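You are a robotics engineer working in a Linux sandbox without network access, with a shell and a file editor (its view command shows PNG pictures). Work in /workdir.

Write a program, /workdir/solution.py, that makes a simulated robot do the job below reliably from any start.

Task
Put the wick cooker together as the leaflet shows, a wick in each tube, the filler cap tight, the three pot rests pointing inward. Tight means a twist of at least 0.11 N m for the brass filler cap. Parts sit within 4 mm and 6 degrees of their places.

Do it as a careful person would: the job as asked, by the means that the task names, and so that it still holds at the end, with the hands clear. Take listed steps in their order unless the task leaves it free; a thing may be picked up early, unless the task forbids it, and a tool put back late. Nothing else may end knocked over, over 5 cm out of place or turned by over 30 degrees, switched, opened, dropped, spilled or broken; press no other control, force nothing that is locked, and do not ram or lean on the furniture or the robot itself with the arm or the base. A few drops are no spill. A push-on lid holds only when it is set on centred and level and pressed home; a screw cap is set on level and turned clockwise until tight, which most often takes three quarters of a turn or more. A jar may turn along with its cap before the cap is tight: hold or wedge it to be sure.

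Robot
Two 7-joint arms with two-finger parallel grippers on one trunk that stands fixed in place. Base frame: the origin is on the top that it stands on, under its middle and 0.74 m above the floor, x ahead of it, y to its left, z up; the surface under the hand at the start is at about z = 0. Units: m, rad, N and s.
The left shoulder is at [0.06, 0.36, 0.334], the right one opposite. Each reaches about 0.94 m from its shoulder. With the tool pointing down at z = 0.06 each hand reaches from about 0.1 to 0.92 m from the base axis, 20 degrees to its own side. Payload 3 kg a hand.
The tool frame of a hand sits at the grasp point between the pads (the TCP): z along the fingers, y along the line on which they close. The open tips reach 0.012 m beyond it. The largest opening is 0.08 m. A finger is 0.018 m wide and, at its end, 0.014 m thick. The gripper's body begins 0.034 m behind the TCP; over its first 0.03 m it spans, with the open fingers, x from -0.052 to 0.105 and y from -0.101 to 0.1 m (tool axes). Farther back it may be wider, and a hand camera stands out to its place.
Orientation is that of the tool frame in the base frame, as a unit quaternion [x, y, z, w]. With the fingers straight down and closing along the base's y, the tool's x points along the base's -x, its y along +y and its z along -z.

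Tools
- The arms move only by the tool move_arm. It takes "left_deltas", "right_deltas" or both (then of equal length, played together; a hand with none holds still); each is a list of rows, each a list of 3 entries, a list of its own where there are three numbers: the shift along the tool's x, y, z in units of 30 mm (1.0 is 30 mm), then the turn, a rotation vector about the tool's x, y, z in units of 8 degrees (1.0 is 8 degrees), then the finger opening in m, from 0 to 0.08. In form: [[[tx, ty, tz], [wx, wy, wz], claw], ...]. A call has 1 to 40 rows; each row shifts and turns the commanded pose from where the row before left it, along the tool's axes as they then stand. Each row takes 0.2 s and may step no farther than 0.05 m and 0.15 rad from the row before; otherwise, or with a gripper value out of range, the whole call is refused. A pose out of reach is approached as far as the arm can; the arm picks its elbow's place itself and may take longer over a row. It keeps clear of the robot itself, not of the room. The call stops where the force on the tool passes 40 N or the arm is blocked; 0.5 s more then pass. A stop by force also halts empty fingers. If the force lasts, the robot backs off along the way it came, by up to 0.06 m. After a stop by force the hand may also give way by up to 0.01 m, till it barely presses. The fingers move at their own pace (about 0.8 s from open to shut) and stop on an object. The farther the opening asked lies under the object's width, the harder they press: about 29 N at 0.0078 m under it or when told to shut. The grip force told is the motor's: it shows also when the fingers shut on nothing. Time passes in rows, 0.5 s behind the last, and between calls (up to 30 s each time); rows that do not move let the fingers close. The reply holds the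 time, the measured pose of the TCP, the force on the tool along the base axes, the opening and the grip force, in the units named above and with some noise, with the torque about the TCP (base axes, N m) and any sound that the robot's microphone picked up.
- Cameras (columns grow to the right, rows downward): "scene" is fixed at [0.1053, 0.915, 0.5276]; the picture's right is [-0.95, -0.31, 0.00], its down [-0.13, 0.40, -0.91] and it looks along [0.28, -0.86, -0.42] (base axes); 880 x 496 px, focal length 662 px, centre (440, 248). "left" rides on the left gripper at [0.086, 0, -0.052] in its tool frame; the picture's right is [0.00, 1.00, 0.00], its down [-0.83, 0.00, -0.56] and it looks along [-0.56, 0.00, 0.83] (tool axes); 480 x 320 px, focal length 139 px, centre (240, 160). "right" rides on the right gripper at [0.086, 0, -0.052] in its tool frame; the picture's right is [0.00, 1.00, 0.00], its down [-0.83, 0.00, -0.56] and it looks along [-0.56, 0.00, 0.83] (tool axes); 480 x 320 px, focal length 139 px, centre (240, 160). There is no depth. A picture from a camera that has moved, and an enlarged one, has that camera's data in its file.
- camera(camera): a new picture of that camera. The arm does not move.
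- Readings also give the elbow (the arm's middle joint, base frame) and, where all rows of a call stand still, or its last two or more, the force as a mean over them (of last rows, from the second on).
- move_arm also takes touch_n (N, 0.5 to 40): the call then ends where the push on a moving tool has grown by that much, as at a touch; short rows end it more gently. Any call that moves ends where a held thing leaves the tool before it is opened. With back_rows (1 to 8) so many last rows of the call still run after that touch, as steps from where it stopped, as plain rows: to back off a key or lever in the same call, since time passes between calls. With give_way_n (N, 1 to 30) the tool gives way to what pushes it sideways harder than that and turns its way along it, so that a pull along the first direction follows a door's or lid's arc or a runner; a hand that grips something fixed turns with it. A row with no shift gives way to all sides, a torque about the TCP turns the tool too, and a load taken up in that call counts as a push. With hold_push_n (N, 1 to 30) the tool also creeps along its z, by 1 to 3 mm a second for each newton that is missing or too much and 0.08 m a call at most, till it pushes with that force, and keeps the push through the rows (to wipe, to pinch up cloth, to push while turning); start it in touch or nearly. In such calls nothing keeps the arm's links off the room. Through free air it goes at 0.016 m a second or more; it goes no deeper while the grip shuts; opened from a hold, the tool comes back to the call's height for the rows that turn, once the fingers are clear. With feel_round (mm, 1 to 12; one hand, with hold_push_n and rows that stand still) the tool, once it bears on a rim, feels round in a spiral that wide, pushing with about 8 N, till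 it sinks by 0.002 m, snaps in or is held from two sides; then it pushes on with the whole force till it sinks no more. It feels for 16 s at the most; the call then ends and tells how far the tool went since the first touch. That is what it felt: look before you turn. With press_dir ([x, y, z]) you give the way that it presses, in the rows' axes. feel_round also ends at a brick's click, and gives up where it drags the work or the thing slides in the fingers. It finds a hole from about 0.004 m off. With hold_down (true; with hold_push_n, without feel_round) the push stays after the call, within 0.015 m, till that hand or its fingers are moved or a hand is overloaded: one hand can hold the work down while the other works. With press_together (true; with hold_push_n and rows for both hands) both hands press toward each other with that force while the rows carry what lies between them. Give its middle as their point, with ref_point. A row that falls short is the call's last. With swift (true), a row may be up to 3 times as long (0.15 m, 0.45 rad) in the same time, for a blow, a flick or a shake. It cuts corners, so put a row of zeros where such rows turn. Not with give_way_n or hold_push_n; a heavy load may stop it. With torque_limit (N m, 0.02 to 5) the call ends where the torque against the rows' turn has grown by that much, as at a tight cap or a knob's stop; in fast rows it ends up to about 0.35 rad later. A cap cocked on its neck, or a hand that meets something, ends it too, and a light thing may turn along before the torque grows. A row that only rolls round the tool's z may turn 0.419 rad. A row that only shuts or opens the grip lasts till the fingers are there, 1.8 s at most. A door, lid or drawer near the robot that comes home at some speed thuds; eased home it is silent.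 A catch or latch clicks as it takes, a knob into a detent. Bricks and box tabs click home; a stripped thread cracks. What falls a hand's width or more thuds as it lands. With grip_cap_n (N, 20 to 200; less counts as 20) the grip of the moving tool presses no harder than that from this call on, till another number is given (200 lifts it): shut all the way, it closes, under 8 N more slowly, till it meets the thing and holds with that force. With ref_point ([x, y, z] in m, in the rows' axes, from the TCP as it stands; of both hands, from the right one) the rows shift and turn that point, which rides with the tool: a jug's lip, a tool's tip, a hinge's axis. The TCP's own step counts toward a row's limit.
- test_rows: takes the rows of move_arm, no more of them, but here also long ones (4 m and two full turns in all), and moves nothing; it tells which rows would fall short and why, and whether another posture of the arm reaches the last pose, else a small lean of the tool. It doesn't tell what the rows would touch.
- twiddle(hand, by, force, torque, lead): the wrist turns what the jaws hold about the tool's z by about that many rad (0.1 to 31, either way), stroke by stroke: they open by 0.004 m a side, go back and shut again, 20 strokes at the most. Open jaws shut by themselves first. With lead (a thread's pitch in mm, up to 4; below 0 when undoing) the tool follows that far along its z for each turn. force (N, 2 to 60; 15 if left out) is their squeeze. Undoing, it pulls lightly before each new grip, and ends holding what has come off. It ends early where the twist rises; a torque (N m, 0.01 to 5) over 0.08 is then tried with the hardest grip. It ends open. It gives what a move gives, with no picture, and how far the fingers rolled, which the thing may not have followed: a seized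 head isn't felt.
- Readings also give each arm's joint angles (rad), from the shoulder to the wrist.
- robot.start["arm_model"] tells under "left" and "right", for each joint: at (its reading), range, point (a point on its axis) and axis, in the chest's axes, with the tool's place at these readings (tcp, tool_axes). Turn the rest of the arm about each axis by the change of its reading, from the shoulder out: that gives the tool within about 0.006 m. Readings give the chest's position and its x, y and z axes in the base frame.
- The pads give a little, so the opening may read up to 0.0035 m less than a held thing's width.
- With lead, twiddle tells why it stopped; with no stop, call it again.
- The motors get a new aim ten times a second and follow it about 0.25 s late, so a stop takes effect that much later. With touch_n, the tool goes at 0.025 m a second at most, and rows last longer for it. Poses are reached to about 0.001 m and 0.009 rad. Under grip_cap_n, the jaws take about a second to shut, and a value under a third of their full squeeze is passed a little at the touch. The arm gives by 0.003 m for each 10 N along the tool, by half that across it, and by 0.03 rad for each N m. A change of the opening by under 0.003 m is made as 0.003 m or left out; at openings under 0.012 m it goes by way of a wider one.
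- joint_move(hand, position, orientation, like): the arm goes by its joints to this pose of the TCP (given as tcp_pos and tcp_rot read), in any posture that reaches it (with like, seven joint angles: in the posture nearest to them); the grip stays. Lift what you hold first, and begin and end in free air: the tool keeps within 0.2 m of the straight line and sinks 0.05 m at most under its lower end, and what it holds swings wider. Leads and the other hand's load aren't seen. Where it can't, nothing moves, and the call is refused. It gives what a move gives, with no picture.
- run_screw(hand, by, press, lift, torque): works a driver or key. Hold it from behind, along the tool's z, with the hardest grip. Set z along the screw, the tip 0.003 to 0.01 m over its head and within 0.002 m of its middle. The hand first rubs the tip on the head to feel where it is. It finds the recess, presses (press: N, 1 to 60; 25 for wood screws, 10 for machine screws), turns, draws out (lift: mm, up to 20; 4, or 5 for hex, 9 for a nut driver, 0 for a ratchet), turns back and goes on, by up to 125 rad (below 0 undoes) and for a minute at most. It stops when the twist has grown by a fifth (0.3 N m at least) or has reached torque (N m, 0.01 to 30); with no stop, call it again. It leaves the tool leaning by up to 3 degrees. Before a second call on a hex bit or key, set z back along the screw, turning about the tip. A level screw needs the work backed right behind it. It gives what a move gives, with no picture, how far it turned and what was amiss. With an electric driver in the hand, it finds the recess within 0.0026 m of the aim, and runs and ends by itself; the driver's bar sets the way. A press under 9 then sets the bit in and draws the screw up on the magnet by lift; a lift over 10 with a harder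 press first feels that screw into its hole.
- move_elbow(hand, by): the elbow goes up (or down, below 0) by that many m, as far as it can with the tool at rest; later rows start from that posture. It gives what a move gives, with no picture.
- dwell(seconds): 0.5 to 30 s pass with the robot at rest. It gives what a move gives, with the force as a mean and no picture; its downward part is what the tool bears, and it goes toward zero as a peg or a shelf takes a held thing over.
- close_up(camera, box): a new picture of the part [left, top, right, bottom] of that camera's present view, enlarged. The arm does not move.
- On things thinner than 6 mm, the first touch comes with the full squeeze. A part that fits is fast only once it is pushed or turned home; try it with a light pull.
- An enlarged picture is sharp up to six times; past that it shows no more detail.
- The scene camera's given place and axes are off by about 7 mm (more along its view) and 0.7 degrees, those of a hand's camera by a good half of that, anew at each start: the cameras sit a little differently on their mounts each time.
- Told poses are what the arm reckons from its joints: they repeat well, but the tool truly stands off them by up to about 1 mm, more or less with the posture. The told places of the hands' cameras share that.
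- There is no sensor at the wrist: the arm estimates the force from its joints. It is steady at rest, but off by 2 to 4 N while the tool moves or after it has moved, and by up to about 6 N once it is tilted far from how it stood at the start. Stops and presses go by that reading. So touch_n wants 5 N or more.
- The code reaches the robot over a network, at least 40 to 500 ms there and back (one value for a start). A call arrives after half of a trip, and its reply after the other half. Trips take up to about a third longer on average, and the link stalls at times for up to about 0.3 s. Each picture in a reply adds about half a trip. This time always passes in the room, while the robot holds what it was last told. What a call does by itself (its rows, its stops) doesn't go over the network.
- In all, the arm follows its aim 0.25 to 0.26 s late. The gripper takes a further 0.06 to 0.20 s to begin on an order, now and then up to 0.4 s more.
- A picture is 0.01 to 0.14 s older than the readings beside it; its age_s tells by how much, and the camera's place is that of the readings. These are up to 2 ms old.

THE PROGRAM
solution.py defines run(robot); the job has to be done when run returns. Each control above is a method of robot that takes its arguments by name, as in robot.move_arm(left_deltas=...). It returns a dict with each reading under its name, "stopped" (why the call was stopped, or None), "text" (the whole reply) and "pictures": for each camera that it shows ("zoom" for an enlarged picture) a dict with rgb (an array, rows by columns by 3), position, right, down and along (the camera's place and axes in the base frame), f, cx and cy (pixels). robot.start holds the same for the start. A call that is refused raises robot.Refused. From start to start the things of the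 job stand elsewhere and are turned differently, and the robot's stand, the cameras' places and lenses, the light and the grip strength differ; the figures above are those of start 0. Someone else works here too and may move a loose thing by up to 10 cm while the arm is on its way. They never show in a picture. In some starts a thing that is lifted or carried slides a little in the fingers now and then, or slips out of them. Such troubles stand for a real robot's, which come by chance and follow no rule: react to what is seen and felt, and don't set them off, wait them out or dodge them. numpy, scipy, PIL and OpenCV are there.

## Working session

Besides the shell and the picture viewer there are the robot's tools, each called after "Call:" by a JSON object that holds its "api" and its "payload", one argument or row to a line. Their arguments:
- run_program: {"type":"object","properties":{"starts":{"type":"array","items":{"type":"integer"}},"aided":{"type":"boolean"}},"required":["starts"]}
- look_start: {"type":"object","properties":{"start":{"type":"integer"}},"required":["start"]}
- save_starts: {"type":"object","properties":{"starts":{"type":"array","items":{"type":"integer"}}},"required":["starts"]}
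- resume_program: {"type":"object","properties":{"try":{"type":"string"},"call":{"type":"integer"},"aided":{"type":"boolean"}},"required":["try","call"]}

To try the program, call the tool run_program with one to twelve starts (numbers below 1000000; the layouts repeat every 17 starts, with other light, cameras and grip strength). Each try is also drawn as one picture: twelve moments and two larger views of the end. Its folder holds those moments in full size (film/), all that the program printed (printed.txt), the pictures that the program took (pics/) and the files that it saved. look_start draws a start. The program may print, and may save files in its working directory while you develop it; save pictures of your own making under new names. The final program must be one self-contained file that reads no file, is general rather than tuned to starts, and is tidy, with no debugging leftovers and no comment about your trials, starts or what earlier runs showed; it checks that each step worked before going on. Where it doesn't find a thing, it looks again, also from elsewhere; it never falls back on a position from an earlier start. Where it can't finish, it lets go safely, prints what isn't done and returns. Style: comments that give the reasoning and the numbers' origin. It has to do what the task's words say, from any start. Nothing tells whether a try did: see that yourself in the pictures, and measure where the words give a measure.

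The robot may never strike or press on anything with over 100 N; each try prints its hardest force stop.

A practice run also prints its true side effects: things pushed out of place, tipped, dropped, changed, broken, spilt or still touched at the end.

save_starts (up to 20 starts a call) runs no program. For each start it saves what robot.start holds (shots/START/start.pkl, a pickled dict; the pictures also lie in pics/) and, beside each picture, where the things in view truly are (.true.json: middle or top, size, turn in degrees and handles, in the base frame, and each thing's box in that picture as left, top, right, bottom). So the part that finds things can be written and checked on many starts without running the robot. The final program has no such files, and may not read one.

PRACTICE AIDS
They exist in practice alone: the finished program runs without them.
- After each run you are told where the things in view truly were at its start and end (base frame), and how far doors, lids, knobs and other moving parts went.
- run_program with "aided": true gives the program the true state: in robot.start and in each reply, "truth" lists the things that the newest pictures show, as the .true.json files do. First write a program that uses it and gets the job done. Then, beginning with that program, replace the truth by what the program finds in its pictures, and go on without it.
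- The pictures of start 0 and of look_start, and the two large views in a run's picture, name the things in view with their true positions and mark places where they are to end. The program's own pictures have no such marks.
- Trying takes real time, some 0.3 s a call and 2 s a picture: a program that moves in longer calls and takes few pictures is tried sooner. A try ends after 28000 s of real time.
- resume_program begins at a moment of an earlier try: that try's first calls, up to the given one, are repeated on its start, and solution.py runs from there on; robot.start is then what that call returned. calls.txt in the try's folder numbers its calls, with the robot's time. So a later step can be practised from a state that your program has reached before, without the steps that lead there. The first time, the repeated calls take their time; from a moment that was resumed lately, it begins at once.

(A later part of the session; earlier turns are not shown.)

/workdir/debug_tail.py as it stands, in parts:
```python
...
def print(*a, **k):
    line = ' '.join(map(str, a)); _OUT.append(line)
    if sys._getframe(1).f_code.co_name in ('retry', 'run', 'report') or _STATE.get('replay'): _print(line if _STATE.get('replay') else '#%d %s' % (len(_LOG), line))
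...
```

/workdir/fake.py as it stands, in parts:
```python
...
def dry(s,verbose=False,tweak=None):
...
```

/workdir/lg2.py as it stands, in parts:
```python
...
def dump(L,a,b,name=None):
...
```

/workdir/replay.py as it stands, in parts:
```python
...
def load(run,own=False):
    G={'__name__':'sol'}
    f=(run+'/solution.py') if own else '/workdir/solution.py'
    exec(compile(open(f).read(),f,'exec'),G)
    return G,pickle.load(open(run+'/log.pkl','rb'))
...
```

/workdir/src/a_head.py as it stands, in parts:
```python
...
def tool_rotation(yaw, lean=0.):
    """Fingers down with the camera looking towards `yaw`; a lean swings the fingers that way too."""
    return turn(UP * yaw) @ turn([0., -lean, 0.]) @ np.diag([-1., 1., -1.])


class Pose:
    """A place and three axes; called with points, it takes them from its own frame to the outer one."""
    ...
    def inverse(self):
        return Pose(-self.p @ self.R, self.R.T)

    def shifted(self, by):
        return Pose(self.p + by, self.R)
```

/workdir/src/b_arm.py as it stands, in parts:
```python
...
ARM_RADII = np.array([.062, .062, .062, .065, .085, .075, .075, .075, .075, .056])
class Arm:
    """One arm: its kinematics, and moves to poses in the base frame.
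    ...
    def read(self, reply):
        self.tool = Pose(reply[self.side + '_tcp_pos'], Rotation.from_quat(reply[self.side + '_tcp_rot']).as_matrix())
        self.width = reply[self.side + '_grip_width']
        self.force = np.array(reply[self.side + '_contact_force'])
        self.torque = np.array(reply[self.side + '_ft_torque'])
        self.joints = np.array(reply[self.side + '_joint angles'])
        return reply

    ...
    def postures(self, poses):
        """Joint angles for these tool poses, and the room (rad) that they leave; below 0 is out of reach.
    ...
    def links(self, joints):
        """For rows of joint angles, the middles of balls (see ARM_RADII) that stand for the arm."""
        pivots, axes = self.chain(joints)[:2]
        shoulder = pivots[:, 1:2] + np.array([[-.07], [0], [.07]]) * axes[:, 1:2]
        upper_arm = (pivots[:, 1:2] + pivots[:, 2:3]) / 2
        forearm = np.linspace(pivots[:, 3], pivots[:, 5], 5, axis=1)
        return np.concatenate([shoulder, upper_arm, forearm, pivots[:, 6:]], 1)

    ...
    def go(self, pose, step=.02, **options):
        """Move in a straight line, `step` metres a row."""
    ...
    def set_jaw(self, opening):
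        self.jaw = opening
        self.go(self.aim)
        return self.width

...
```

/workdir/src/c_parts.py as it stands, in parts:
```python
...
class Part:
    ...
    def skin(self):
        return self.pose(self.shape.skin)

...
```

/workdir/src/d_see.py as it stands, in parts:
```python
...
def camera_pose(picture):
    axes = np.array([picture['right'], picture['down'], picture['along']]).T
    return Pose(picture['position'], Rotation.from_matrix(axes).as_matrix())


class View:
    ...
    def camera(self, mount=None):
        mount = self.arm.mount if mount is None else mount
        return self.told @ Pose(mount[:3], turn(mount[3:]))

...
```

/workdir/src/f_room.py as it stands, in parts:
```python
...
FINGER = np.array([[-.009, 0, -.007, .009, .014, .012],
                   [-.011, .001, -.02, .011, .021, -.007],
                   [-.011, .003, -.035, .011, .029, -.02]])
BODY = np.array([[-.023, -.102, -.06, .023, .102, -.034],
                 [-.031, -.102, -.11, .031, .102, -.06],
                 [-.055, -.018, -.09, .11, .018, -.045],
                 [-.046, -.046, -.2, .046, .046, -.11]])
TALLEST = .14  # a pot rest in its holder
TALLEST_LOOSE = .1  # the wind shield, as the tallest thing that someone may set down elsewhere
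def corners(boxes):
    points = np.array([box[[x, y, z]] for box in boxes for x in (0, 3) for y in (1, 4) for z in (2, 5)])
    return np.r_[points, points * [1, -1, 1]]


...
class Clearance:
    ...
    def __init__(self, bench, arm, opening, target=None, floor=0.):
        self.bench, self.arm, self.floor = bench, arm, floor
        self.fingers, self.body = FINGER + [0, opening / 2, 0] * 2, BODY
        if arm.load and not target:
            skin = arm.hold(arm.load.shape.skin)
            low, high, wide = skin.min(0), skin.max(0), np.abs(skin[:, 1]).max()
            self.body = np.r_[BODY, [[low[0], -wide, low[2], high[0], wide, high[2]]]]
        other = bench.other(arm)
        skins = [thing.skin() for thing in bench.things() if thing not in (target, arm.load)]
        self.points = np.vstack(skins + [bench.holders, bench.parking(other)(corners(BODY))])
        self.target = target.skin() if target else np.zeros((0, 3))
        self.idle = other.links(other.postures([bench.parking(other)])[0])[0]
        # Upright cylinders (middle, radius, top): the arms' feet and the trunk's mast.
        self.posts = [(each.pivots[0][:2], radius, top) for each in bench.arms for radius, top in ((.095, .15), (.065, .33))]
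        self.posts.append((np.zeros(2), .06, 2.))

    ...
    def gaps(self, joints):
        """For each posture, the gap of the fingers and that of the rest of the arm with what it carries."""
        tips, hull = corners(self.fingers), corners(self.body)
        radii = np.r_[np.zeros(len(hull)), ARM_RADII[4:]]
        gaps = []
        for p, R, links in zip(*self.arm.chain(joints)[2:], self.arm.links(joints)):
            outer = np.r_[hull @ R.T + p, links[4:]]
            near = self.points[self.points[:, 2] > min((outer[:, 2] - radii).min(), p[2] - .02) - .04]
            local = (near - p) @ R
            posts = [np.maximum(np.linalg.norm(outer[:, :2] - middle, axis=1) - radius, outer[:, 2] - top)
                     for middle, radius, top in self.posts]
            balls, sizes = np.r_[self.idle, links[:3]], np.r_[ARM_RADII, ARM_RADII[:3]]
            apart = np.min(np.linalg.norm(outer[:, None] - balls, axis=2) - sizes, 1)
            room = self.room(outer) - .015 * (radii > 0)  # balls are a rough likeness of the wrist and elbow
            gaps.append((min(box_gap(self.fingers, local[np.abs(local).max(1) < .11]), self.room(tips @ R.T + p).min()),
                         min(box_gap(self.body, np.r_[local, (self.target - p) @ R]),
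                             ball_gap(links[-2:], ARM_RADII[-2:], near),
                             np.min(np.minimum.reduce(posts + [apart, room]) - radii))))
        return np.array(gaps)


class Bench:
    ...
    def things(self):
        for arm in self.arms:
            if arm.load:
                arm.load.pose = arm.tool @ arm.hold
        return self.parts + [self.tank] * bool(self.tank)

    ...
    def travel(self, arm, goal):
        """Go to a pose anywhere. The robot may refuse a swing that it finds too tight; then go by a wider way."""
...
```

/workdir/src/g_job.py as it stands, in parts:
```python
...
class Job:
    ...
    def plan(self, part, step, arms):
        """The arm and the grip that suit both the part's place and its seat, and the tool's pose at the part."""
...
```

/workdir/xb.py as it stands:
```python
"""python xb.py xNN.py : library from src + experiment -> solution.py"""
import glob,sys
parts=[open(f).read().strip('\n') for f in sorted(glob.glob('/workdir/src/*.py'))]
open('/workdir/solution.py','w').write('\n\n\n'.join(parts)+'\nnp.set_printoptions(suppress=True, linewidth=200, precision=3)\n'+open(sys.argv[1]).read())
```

```bash
cd /workdir && cat > t17.py <<'E'
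import glob,pickle,numpy as np
np.set_printoptions(suppress=True,linewidth=220,precision=3)
src='\n'.join(open(f).read() for f in sorted(glob.glob('/workdir/src/*.py')))
G={}; exec(src,G); globals().update({k:v for k,v in G.items() if not k.startswith('__')})
class Rb: start=pickle.load(open('/workdir/shots/4/start.pkl','rb'))
R,L=Arm(Rb,'right'),Arm(Rb,'left')
_,out=pickle.load(open('runs/029_start4/bound.pkl','rb'))
hull=corners(BODY)
for k,(Lj,Rj,yaw,lean,y,z,x,why) in enumerate(out):
    if x is None or x>.35: continue
    if 'body' in why and k>=72: continue
    if 'arm' in why[-4:] and z<.1: continue
    P=Pose([x+.005,y,z],tool_rotation(np.radians(yaw),np.radians(lean)))
    q,room=R.postures([P]); links=R.links(q)[0]; idle=L.links(Lj[None])[0]
    pts=np.r_[P(hull),links[4:]]; rad=np.r_[np.zeros(len(hull)),ARM_RADII[4:]]
    d=np.linalg.norm(pts[:,None]-idle,axis=2)-ARM_RADII-rad[:,None]
    base=np.maximum(np.linalg.norm(pts[:,:2]-[.06,.36],axis=1),0)-rad
    mast=np.linalg.norm(pts[:,:2],axis=1)-rad
    f=lambda a:'%.3f/%d(z%.2f)'%(a.min(),a.argmin()-len(hull),pts[a.argmin(),2])
    i,j=np.unravel_index(d.argmin(),d.shape)
    print('%.1f'%Lj[0],yaw,lean,y,z,'%.2f'%x,why[-4:],'idle %.3f %d %d'%(d.min(),i-len(hull),j),'base',f(np.where(pts[:,2]-rad<.3,base,1)),'mast',f(mast))
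E
python t17.py | awk 'NR<=70 || NR%3==0'
```

```text
-0.8 135 0 0.05 0.08 0.10 body idle 0.139 -40 0 base 0.236/-56(z0.19) mast 0.011/-54(z0.19)
-0.8 135 0 0.12 0.08 -0.00 body idle 0.108 -40 0 base 0.146/-56(z0.19) mast 0.004/4(z0.29)
-0.8 135 0 0.05 0.17 0.07 body idle 0.112 -56 0 base 0.226/-56(z0.28) mast -0.010/4(z0.38)
-0.8 135 0 0.12 0.17 -0.01 body idle 0.064 -56 0 base 0.147/-56(z0.28) mast -0.034/4(z0.38)
-0.8 135 0 0.2 0.17 0.17  arm idle 0.025 5 0 base 0.140/-48(z0.26) mast 0.092/2(z0.49)
-0.8 135 0 0.26 0.17 0.22  arm idle 0.018 -38 0 base 0.135/-46(z0.26) mast 0.112/2(z0.48)
-0.8 135 0 0.32 0.17 0.26  arm idle 0.029 4 0 base 0.143/-54(z0.28) mast 0.116/1(z0.49)
-0.8 135 0 0.38 0.17 0.31  arm idle 0.051 4 0 base 0.164/-54(z0.28) mast 0.102/0(z0.44)
-0.8 45 0 0.05 0.08 0.08 body idle 0.141 -38 0 base 0.217/-54(z0.19) mast 0.016/-42(z0.17)
-0.8 45 0 0.12 0.08 -0.00 body idle 0.108 -38 0 base 0.180/-54(z0.19) mast 0.004/4(z0.29)
-0.8 45 0 0.2 0.08 0.18 body idle 0.042 -38 0 base 0.100/-62(z0.14) mast 0.113/2(z0.43)
-0.8 45 0 0.26 0.08 0.23 body idle 0.033 -34 0 base 0.095/-50(z0.19) mast 0.122/1(z0.47)
-0.8 45 0 0.32 0.08 0.24 body idle 0.021 4 0 base 0.092/-50(z0.19) mast 0.123/1(z0.44)
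-0.8 45 0 0.05 0.17 0.06 body idle 0.135 -54 0 base 0.221/-54(z0.28) mast -0.017/4(z0.38)
-0.8 45 0 0.12 0.17 -0.01 body idle 0.110 -38 0 base 0.186/-54(z0.28) mast -0.034/4(z0.38)
-0.8 45 0 0.2 0.17 0.19  arm idle 0.005 -54 0 base 0.107/-62(z0.23) mast 0.096/2(z0.49)
-0.8 45 0 0.26 0.17 0.22  arm idle -0.003 -50 0 base 0.087/-50(z0.28) mast 0.112/2(z0.48)
-0.8 45 0 0.32 0.17 0.26  arm idle 0.029 4 0 base 0.111/-50(z0.28) mast 0.116/1(z0.49)
-0.8 45 0 0.38 0.17 0.31  arm idle 0.051 4 0 base 0.171/-42(z0.26) mast 0.102/0(z0.44)
-0.8 90 0 0.05 0.08 0.01 body idle 0.163 -40 0 base 0.256/-48(z0.17) mast -0.006/4(z0.29)
-0.8 90 0 0.12 0.08 0.01 body idle 0.098 -40 0 base 0.187/-48(z0.17) mast 0.010/4(z0.29)
-0.8 90 0 0.32 0.08 0.26 body idle 0.032 4 0 base 0.103/-54(z0.19) mast 0.119/0(z0.49)
-0.8 90 0 0.05 0.17 -0.01 body idle 0.164 -40 0 base 0.259/-48(z0.26) mast -0.036/4(z0.38)
-0.8 90 0 0.12 0.17 -0.01 body idle 0.100 -40 0 base 0.191/-48(z0.26) mast -0.034/4(z0.38)
-0.8 90 0 0.2 0.17 0.17  arm idle 0.013 -38 0 base 0.130/-54(z0.28) mast 0.092/2(z0.49)
-0.8 90 0 0.26 0.17 0.22  arm idle -0.003 -54 0 base 0.093/-54(z0.28) mast 0.112/2(z0.48)
-0.8 90 0 0.32 0.17 0.26  arm idle 0.017 -50 0 base 0.103/-54(z0.28) mast 0.116/1(z0.49)
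-0.8 90 0 0.38 0.17 0.31  arm idle 0.051 4 0 base 0.153/-58(z0.23) mast 0.102/0(z0.44)
-0.8 0 0 0.05 0.08 0.04 body idle 0.153 -54 0 base 0.208/-62(z0.14) mast 0.004/-36(z0.28)
-0.8 0 0 0.12 0.08 0.05 body idle 0.091 -38 0 base 0.139/-62(z0.14) mast 0.030/-52(z0.19)
-0.8 0 0 0.26 0.08 0.22 body idle 0.027 -34 0 base 0.099/-42(z0.17) mast 0.123/1(z0.47)
-0.8 0 0 0.32 0.08 0.26 body idle 0.032 4 0 base 0.098/-42(z0.17) mast 0.119/0(z0.49)
-0.8 0 0 0.05 0.17 0.01 body idle 0.115 -54 0 base 0.208/-54(z0.28) mast -0.037/4(z0.38)
-0.8 0 0 0.12 0.17 0.03 body idle 0.049 -54 0 base 0.138/-62(z0.23) mast -0.014/4(z0.38)
-0.8 0 0 0.2 0.17 0.17  arm idle 0.003 -50 0 base 0.102/-50(z0.28) mast 0.092/2(z0.49)
-0.8 0 0 0.26 0.17 0.21  arm idle 0.009 -34 0 base 0.094/-42(z0.26) mast 0.110/2(z0.48)
-0.8 0 0 0.32 0.17 0.26  arm idle 0.026 -44 0 base 0.098/-42(z0.26) mast 0.116/1(z0.49)
-0.8 0 0 0.38 0.17 0.31  arm idle 0.051 4 0 base 0.145/-44(z0.26) mast 0.102/0(z0.44)
-0.8 90 25 0.05 0.08 0.10 body idle 0.225 5 0 base 0.280/-45(z0.14) mast 0.005/-49(z0.12)
-0.8 90 25 0.12 0.08 0.04 body idle 0.172 5 0 base 0.209/-47(z0.14) mast -0.040/4(z0.25)
-0.8 90 25 0.2 0.08 0.01 body idle 0.091 4 0 base 0.132/-47(z0.14) mast 0.061/3(z0.33)
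-0.8 90 25 0.26 0.08 0.17 body idle 0.046 -38 0 base 0.094/-61(z0.12) mast 0.086/2(z0.39)
-0.8 90 25 0.32 0.08 0.25 body idle 0.056 -38 0 base 0.099/-61(z0.12) mast 0.115/1(z0.44)
-0.8 90 25 0.38 0.08 0.26 body idle 0.053 4 0 base 0.103/-54(z0.19) mast 0.116/0(z0.47)
-0.8 90 25 0.05 0.17 0.08 body idle 0.187 -47 0 base 0.279/-45(z0.23) mast -0.003/4(z0.34)
-0.8 90 25 0.12 0.17 0.01 body idle 0.139 -48 0 base 0.211/-47(z0.23) mast 0.003/-41(z0.16)
-0.8 90 25 0.2 0.17 -0.00 body idle 0.073 -39 0 base 0.134/-47(z0.23) mast 0.021/3(z0.41)
-0.8 90 25 0.26 0.17 0.14  arm idle 0.005 5 0 base 0.095/-61(z0.21) mast 0.101/3(z0.39)
-0.8 90 25 0.32 0.17 0.21  arm idle -0.010 -54 0 base 0.063/-61(z0.21) mast 0.110/2(z0.44)
-0.8 90 25 0.38 0.17 0.24  arm idle 0.016 4 0 base 0.083/-54(z0.28) mast 0.115/1(z0.47)
-0.8 135 25 0.05 0.08 0.07 body idle 0.188 -56 0 base 0.247/-63(z0.12) mast -0.018/4(z0.29)
-0.8 135 25 0.12 0.08 0.03 body idle 0.130 -56 0 base 0.169/-63(z0.12) mast -0.004/4(z0.25)
-0.8 135 25 0.2 0.08 0.03 body idle 0.058 -40 0 base 0.094/-63(z0.12) mast 0.032/4(z0.24)
-0.8 135 25 0.26 0.08 0.14 body idle 0.060 -40 0 base 0.100/-47(z0.14) mast 0.093/2(z0.40)
-0.8 135 25 0.32 0.08 0.19 body idle 0.032 4 0 base 0.105/-45(z0.14) mast 0.109/1(z0.45)
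-0.8 135 25 0.38 0.08 0.21 body idle 0.020 4 0 base 0.092/-61(z0.12) mast 0.112/0(z0.47)
-0.8 135 25 0.05 0.17 0.05 body idle 0.147 -56 0 base 0.242/-63(z0.21) mast -0.001/4(z0.37)
-0.8 135 25 0.12 0.17 0.03 body idle 0.078 -56 0 base 0.169/-63(z0.21) mast -0.039/4(z0.36)
-0.8 135 25 0.26 0.17 0.13  arm idle 0.004 5 0 base 0.093/-47(z0.23) mast 0.076/2(z0.47)
-0.8 135 25 0.32 0.17 0.16  arm idle -0.004 -37 0 base 0.077/-45(z0.23) mast 0.099/2(z0.45)
-0.8 135 25 0.38 0.17 0.22  arm idle 0.012 4 0 base 0.100/-61(z0.21) mast 0.110/1(z0.47)
-0.8 135 0 0.2 0.17 0.17  arm idle 0.025 -40 0 base 0.140/-48(z0.26) mast 0.092/2(z0.49)
-0.8 135 0 0.26 0.17 0.22  arm idle 0.018 -38 0 base 0.135/-46(z0.26) mast 0.112/2(z0.48)
-0.8 135 0 0.32 0.17 0.25  arm idle 0.022 4 0 base 0.135/-54(z0.28) mast 0.115/1(z0.49)
-0.8 135 0 0.38 0.17 0.30  arm idle 0.042 4 0 base 0.154/-54(z0.28) mast 0.103/0(z0.45)
-0.8 45 0 0.2 0.17 0.20  arm idle 0.010 -54 0 base 0.114/-62(z0.23) mast 0.098/2(z0.49)
-0.8 45 0 0.26 0.17 0.21  arm idle -0.007 -50 0 base 0.079/-50(z0.28) mast 0.110/2(z0.48)
-0.8 45 0 0.32 0.17 0.25  arm idle 0.022 4 0 base 0.101/-50(z0.28) mast 0.115/1(z0.49)
-0.8 45 0 0.38 0.17 0.30  arm idle 0.042 4 0 base 0.161/-42(z0.26) mast 0.103/0(z0.45)
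-0.8 90 0 0.2 0.17 0.17  arm idle 0.014 -38 0 base 0.130/-54(z0.28) mast 0.092/2(z0.49)
-0.8 90 0 0.32 0.17 0.25  arm idle 0.010 -50 0 base 0.093/-54(z0.28) mast 0.115/1(z0.49)
-0.8 0 0 0.26 0.17 0.21  arm idle 0.007 -34 0 base 0.094/-42(z0.26) mast 0.110/2(z0.48)
-0.8 90 25 0.26 0.17 0.15  arm idle 0.009 5 0 base 0.094/-61(z0.21) mast 0.101/3(z0.39)
-0.8 135 25 0.26 0.17 0.13  arm idle 0.004 5 0 base 0.093/-47(z0.23) mast 0.076/2(z0.47)
-1.3 135 0 0.2 0.17 0.12  arm idle 0.020 -40 0 base 0.115/-39(z0.28) mast 0.076/3(z0.43)
-1.3 135 0 0.38 0.17 0.33  arm idle 0.052 4 0 base 0.183/-54(z0.28) mast 0.103/0(z0.43)
-1.3 45 0 0.32 0.17 0.25  arm idle 0.009 -50 0 base 0.101/-50(z0.28) mast 0.115/1(z0.49)
-1.3 90 0 0.26 0.17 0.22  arm idle 0.009 -38 0 base 0.093/-54(z0.28) mast 0.112/2(z0.48)
-1.3 0 0 0.2 0.17 0.16  arm idle 0.004 -50 0 base 0.094/-50(z0.28) mast 0.090/2(z0.49)
-1.3 0 0 0.38 0.17 0.33  arm idle 0.052 4 0 base 0.165/-44(z0.26) mast 0.103/0(z0.43)
-1.3 135 25 0.26 0.17 0.11  arm idle 0.009 -39 0 base 0.080/-47(z0.23) mast 0.074/3(z0.41)
-0.5 135 0 0.2 0.17 0.16  arm idle 0.020 5 0 base 0.134/-48(z0.26) mast 0.090/2(z0.49)
-0.5 135 0 0.38 0.17 0.27  arm idle 0.037 4 0 base 0.125/-54(z0.28) mast 0.105/0(z0.46)
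-0.5 45 0 0.32 0.17 0.23  arm idle 0.020 4 0 base 0.082/-50(z0.28) mast 0.115/1(z0.49)
-0.5 90 0 0.26 0.17 0.21  arm idle -0.003 -54 0 base 0.087/-54(z0.28) mast 0.110/2(z0.48)
-0.5 0 0 0.2 0.17 0.16  arm idle 0.006 -34 0 base 0.094/-50(z0.28) mast 0.090/2(z0.49)
-0.5 0 0 0.38 0.17 0.27  arm idle 0.037 4 0 base 0.105/-44(z0.26) mast 0.105/0(z0.46)
-0.5 90 25 0.38 0.17 0.23  arm idle 0.020 4 0 base 0.073/-54(z0.28) mast 0.115/1(z0.47)
-0.5 135 25 0.32 0.17 0.14  arm idle -0.009 -37 0 base 0.059/-45(z0.23) mast 0.096/2(z0.45)
```

```bash
cd /workdir && python - <<'E'
p='/workdir/src/f_room.py'; s=open(p).read()
a=s.index("BODY = np.array"); b=s.index("TALLEST = ")
s=s[:a]+'''BODY = np.array([[-.022, -.102, -.06, .022, .102, -.034],  # the palm
                 [-.031, -.102, -.11, .031, .102, -.06],
                 [-.055, -.018, -.11, .08, .018, -.046],  # the camera's bracket
                 [.07, -.015, -.085, .11, .015, -.045],  # the camera
                 [-.045, -.02, -.2, .045, .02, -.11],  # the round flange, as three boxes
                 [-.035, -.035, -.2, .035, .035, -.11],
                 [-.02, -.045, -.2, .02, .045, -.11]])
'''+s[b:]
s=s.replace("((.095, .15), (.065, .33))","((.1, .2), (.07, .33))")
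s=s.replace('''            balls, sizes = np.r_[self.idle, links[:3]], np.r_[ARM_RADII, ARM_RADII[:3]]
''','''            # The robot itself stops 2 to 4 cm short of its other arm.
            balls, sizes = np.r_[self.idle, links[:3]], np.r_[ARM_RADII + .025, ARM_RADII[:3]]
''')
open(p,'w').write(s)
E
cat > t18.py <<'E'
"""reachability map: python t18.py S kind"""
import fake,numpy as np,sys,time
kind=sys.argv[2]
def tweak(G,board,parts):
    J=G['Job']; Pose=G['Pose']
    def p(j,step):
        part=[p for p in j.bench.parts if p.kind==kind][0]; step=[s for s in j.steps if s.kind==kind][0]
        for q in list(j.bench.parts):
            if q is not part and q.kind in ('cap','spreader'): j.bench.parts.remove(q)
            if kind!='cap' and q.kind=='wick': j.bench.parts.remove(q)
        t=time.time()
        for x in np.arange(.14,-.141,-.02):
            row=''
            for y in np.arange(-.1,-.351,-.025):
                part.pose=Pose(board([x,y,.008]))
                others=np.vstack([q.skin() for q in j.bench.things() if q is not part]+[j.bench.holders])
                others=others[others[:,2]<.04]
                if np.linalg.norm((others-part.pose.p)[:,:2],axis=1).min()<part.shape.radius+.008: row+='   # '; continue
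                try:
                    arm,pose=j.plan(part,step,j.arms)[:2]; row+=' %s%3.0f'%(arm.side[0],np.degrees(np.arccos(-pose.R[2,2])))
                except G['Trouble']: row+='  XX '
            print('%5.2f'%x,row,flush=True)
        print(time.time()-t); sys.exit()
    J.mount=p
fake.dry(int(sys.argv[1]),tweak=tweak)
E
export OMP_NUM_THREADS=1; python t18.py 4 cap > v/o1.txt 2>&1 & python t18.py 4 spreader > v/o2.txt 2>&1; wait; cat v/o1.txt v/o2.txt
```

```text
 0.14  r  0  XX   XX   XX   XX   XX   XX   XX  r 12 r 12 r  0
 0.12  r 12  XX    #    #    #    #    #    #  r 24 r 12 r  0
 0.10   XX   XX    #    #    #    #    #    #  r 24 r 12 r  0
 0.08   XX   XX    #    #    #    #    #    #  r 24 r 12 r  0
 0.06    #   XX   XX   XX   XX   XX   XX   XX  l 36 r 12 r  0
/workdir/t18.py:20: RuntimeWarning: invalid value encountered in arccos
  arm,pose=j.plan(part,step,j.arms)[:2]; row+=' %s%3.0f'%(arm.side[0],np.degrees(np.arccos(-pose.R[2,2])))
 0.04    #   XX   XX   XX   XX   XX   XX   XX  l 24 r 12 rnan
 0.02    #    #   XX   XX   XX   XX   XX  l 24 r 12 r 12 r 12
 0.00    #    #   XX   XX   XX   XX   XX  l 24 l 12 l  0 l  0
-0.02    #    #   XX   XX   XX   XX   XX  r 48 l 12 l  0 l  0
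-0.04    #   XX    #    #    #    #    #    #  l 24 l  0 l  0
-0.06    #   XX    #    #    #    #    #    #  l 24 l  0 l  0
-0.08   XX   XX    #    #    #    #    #    #  l 24 l 12 l 12
-0.10  r  0  XX    #    #    #    #    #    #  l 12 l 12 l  0
-0.12  l 12 r 12   #    #    #    #    #    #  l 12 l 12 lnan
-0.14  l 12 l 12 l 12   #  l 12   #  l 12   #  l  0 l  0 l 12
276.8975188732147
 0.14  r  0 r 12 r 12   #   XX    #   XX    #  r 12 r 12 r  0
 0.12  r 12   #    #    #    #    #    #    #    #  r 12 r  0
 0.10    #    #    #    #    #    #    #    #    #  r 12 r  0
 0.08    #    #    #    #    #    #    #    #    #  r 12 r  0
 0.06    #    #    #    #    #    #    #    #    #  r 12 r  0
/workdir/t18.py:20: RuntimeWarning: invalid value encountered in arccos
  arm,pose=j.plan(part,step,j.arms)[:2]; row+=' %s%3.0f'%(arm.side[0],np.degrees(np.arccos(-pose.R[2,2])))
 0.04    #    #   XX   XX   XX   XX   XX   XX  l 24 r 12 rnan
 0.02    #    #   XX   XX  l 36 l 24 l 48 l 24 r 12 r 12 lnan
 0.00    #    #  r 12 r 12 l 12 l 12 l 12 l 24 l 12 l  0 l  0
-0.02    #    #    #    #    #    #    #    #  l  0 l  0 l  0
-0.04    #    #    #    #    #    #    #    #    #  l  0 l  0
-0.06    #    #    #    #    #    #    #    #    #  l  0 l  0
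-0.08    #  l 24   #    #    #    #    #    #    #  lnan l  0
-0.10    #    #    #    #    #    #    #    #    #  l  0 l  0
-0.12  l  0   #    #    #    #    #    #    #    #  l  0 l  0
-0.14  l  0 l  0   #    #    #    #    #    #    #  l 12 l 12
117.12523651123047
```

```bash
cd /workdir && ls runs/004_start0 runs/004_start0/pics runs/005_start0/pics runs/003_start0/pics | head -80; ls v | head -50
```

```text
runs/003_start0/pics:
000_left.json
000_left.png
000_right.json
000_right.png
000_scene.json
000_scene.png
004_zoom.json
004_zoom.png
005_zoom.json
005_zoom.png
006_zoom.json
006_zoom.png
007_zoom.json
007_zoom.png
009_zoom.json
009_zoom.png
010_zoom.json
010_zoom.png
012_zoom.json
012_zoom.png
013_zoom.json
013_zoom.png
015_zoom.json
015_zoom.png
016_zoom.json
016_zoom.png
018_zoom.json
018_zoom.png
019_zoom.json
019_zoom.png
021_zoom.json
021_zoom.png
022_zoom.json
022_zoom.png
023_zoom.json
023_zoom.png
024_zoom.json
024_zoom.png
027_zoom.json
027_zoom.png
028_zoom.json
028_zoom.png
029_zoom.json
029_zoom.png
030_zoom.json
030_zoom.png
033_zoom.json
033_zoom.png
034_zoom.json
034_zoom.png
035_zoom.json
035_zoom.png
036_zoom.json
036_zoom.png
038_zoom.json
038_zoom.png
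039_zoom.json
039_zoom.png
041_zoom.json
041_zoom.png
042_zoom.json
042_zoom.png
044_zoom.json
044_zoom.png
045_zoom.json
045_zoom.png
046_zoom.json
046_zoom.png
047_zoom.json
047_zoom.png
050_zoom.json
050_zoom.png
051_zoom.json
051_zoom.png
052_zoom.json
052_zoom.png
053_zoom.json
053_zoom.png
056_zoom.json
a.png
b.png
c.png
m.png
mount1.npy
mount10.npy
mount11.npy
mount12.npy
mount14.npy
mount15.npy
mount2.npy
mount3.npy
mount4.npy
mount5.npy
mount6.npy
mount7.npy
mount8.npy
mount9.npy
o1.txt
o2.txt
sc0.png
sc1.png
sc2.png
```

```bash
cd /workdir && cat > x32.py <<'E'
import pickle
def run(robot):
    job=Job(robot); b=job.bench; R,L=job.arms; out=[]
    b.travel(R,Pose([.45,-.4,.4],tool_rotation(0)))
    sc=robot.start['pictures']['scene']; c=np.array(sc['position'])
    p=np.array([.42,.42,.42]); d=p-c; a=np.arctan2(d[1],d[0])
    for yaw in (a+np.pi/2,a):
        P=Pose(p-[0,0,.0],tool_rotation(yaw)); b.travel(L,P); L.set_jaw(.042)
        C=camera_pose(sc); l=C.inverse()(P(corners(np.r_[BODY,FINGER]))); px=np.array([sc['cx'],sc['cy']])+sc['f']*l[:,:2]/l[:,2:]
        print(px.min(0),px.max(0))
        out.append((L.tool.p,L.tool.R,robot.camera(camera='scene')['pictures']['scene']))
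        L.go(P.shifted([0,0,-.13]))
        l=C.inverse()(L.tool(corners(np.r_[BODY,FINGER]))); px=np.array([sc['cx'],sc['cy']])+sc['f']*l[:,:2]/l[:,2:]
        box=np.clip(np.r_[px.min(0)-25,px.max(0)+25],0,[880,496,880,496]).astype(int).tolist()
        out.append((L.tool.p,L.tool.R,robot.close_up(camera='scene',box=box)['pictures']['zoom']))
    pickle.dump(out,open('hand.pkl','wb'))
E
python xb.py x32.py
```

```text
(no output)
```

Call:
{"api": "run_program", "payload": {
  "starts": [0],
  "aided": true
}}

```text
start 0: the program ran to its end; ended at 18 s after 11 calls; force stops 0; side effects: none; picture: runs/030_start0/film.png
truly, at the start (base frame, m): green fuel tank middle [0.362, 0.068, 0.062], turned -90.0 degrees; cotton wick middle [0.252, -0.102, 0.041], turned -90.0 degrees; cotton wick middle [0.252, -0.15, 0.041], turned -90.0 degrees; cotton wick middle [0.252, -0.198, 0.041], turned -90.0 degrees; cotton wick middle [0.302, -0.102, 0.041], turned -90.0 degrees; cotton wick middle [0.302, -0.15, 0.041], turned -90.0 degrees; cotton wick middle [0.302, -0.198, 0.041], turned -90.0 degrees; narrow burner sleeve middle [0.311, 0.404, 0.051], turned -13.0 degrees; wide burner sleeve middle [0.281, 0.271, 0.051], turned 110.0 degrees; wind shield middle [0.432, 0.278, 0.054], turned -90.0 degrees; flame spreader middle [0.257, -0.258, 0.021], turned -87.0 degrees; iron pot rest middle [0.438, -0.097, 0.072], turned 0.0 degrees; iron pot rest middle [0.438, -0.147, 0.072], turned 0.0 degrees; iron pot rest middle [0.439, -0.197, 0.072], turned 0.0 degrees; brass filler cap middle [0.443, -0.26, 0.016], turned 75.0 degrees; leaflet middle [0.627, 0.105, 0.133], turned -90.0 degrees
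truly, at the end (base frame, m): green fuel tank middle [0.362, 0.068, 0.062], turned -90.0 degrees; cotton wick middle [0.252, -0.102, 0.041], turned -90.0 degrees; cotton wick middle [0.252, -0.15, 0.041], turned -90.0 degrees; cotton wick middle [0.252, -0.198, 0.041], turned -90.0 degrees; cotton wick middle [0.302, -0.102, 0.041], turned -90.0 degrees; cotton wick middle [0.302, -0.15, 0.041], turned -90.0 degrees; cotton wick middle [0.302, -0.198, 0.041], turned -90.0 degrees; narrow burner sleeve middle [0.311, 0.404, 0.051], turned -13.0 degrees; wide burner sleeve middle [0.281, 0.271, 0.051], turned 110.0 degrees; wind shield middle [0.432, 0.278, 0.054], turned -90.0 degrees; flame spreader middle [0.257, -0.258, 0.021], turned -87.0 degrees; iron pot rest middle [0.438, -0.097, 0.072], turned 0.0 degrees; iron pot rest middle [0.438, -0.147, 0.072], turned 0.0 degrees; iron pot rest middle [0.439, -0.197, 0.072], turned 0.0 degrees; brass filler cap middle [0.443, -0.26, 0.016], turned 75.0 degrees; orange t-shirt middle [0.326, 0.58, 0.046], its own corners (two of the hem, then the upper outer ends) [[0.283, 0.481, 0.002], [0.301, 0.513, 0.001], [0.366, 0.483, 0.031], [0.351, 0.483, 0.004]], the middle of its top edge [0.347, 0.638, 0.079], 12% lying open
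[ 171.651 -212.261] [399.964 100.772]
[ 105.756 -212.261] [393.528  99.838]
```

```bash
cd /workdir && cat > t19.py <<'E'
import glob,pickle,numpy as np,cv2
src='\n'.join(open(f).read() for f in sorted(glob.glob('/workdir/src/*.py')))
G={}; exec(src,G); globals().update({k:v for k,v in G.items() if not k.startswith('__')})
out=pickle.load(open('runs/030_start0/hand.pkl','rb')); ims=[]
for p,R,pic in out[1::2]:
    im=np.ascontiguousarray((255*(pic['rgb']/255.)**.6).astype(np.uint8)); C=camera_pose(pic); T=Pose(p,R)
    def px(P):
        l=C.inverse()(T(P)); return (np.array([pic['cx'],pic['cy']])+pic['f']*l[:,:2]/l[:,2:]).round().astype(int)
    F=FINGER+[0,.021,0]*2
    for bx in np.r_[BODY,F,F*[1,-1,1,1,-1,1]]:
        c=px(np.array([bx[[x,y,z]] for x in (0,3) for y in (1,4) for z in (2,5)]))
        cv2.polylines(im,[cv2.convexHull(c)],True,(255,0,0),1)
    ims.append(im)
h=max(i.shape[0] for i in ims); cv2.imwrite('v/m.png',np.hstack([np.pad(i,((0,h-i.shape[0]),(0,0),(0,0))) for i in ims])[...,::-1]); print([i.shape for i in ims])
E
python t19.py
```

```text
[(496, 880, 3), (496, 880, 3)]
```

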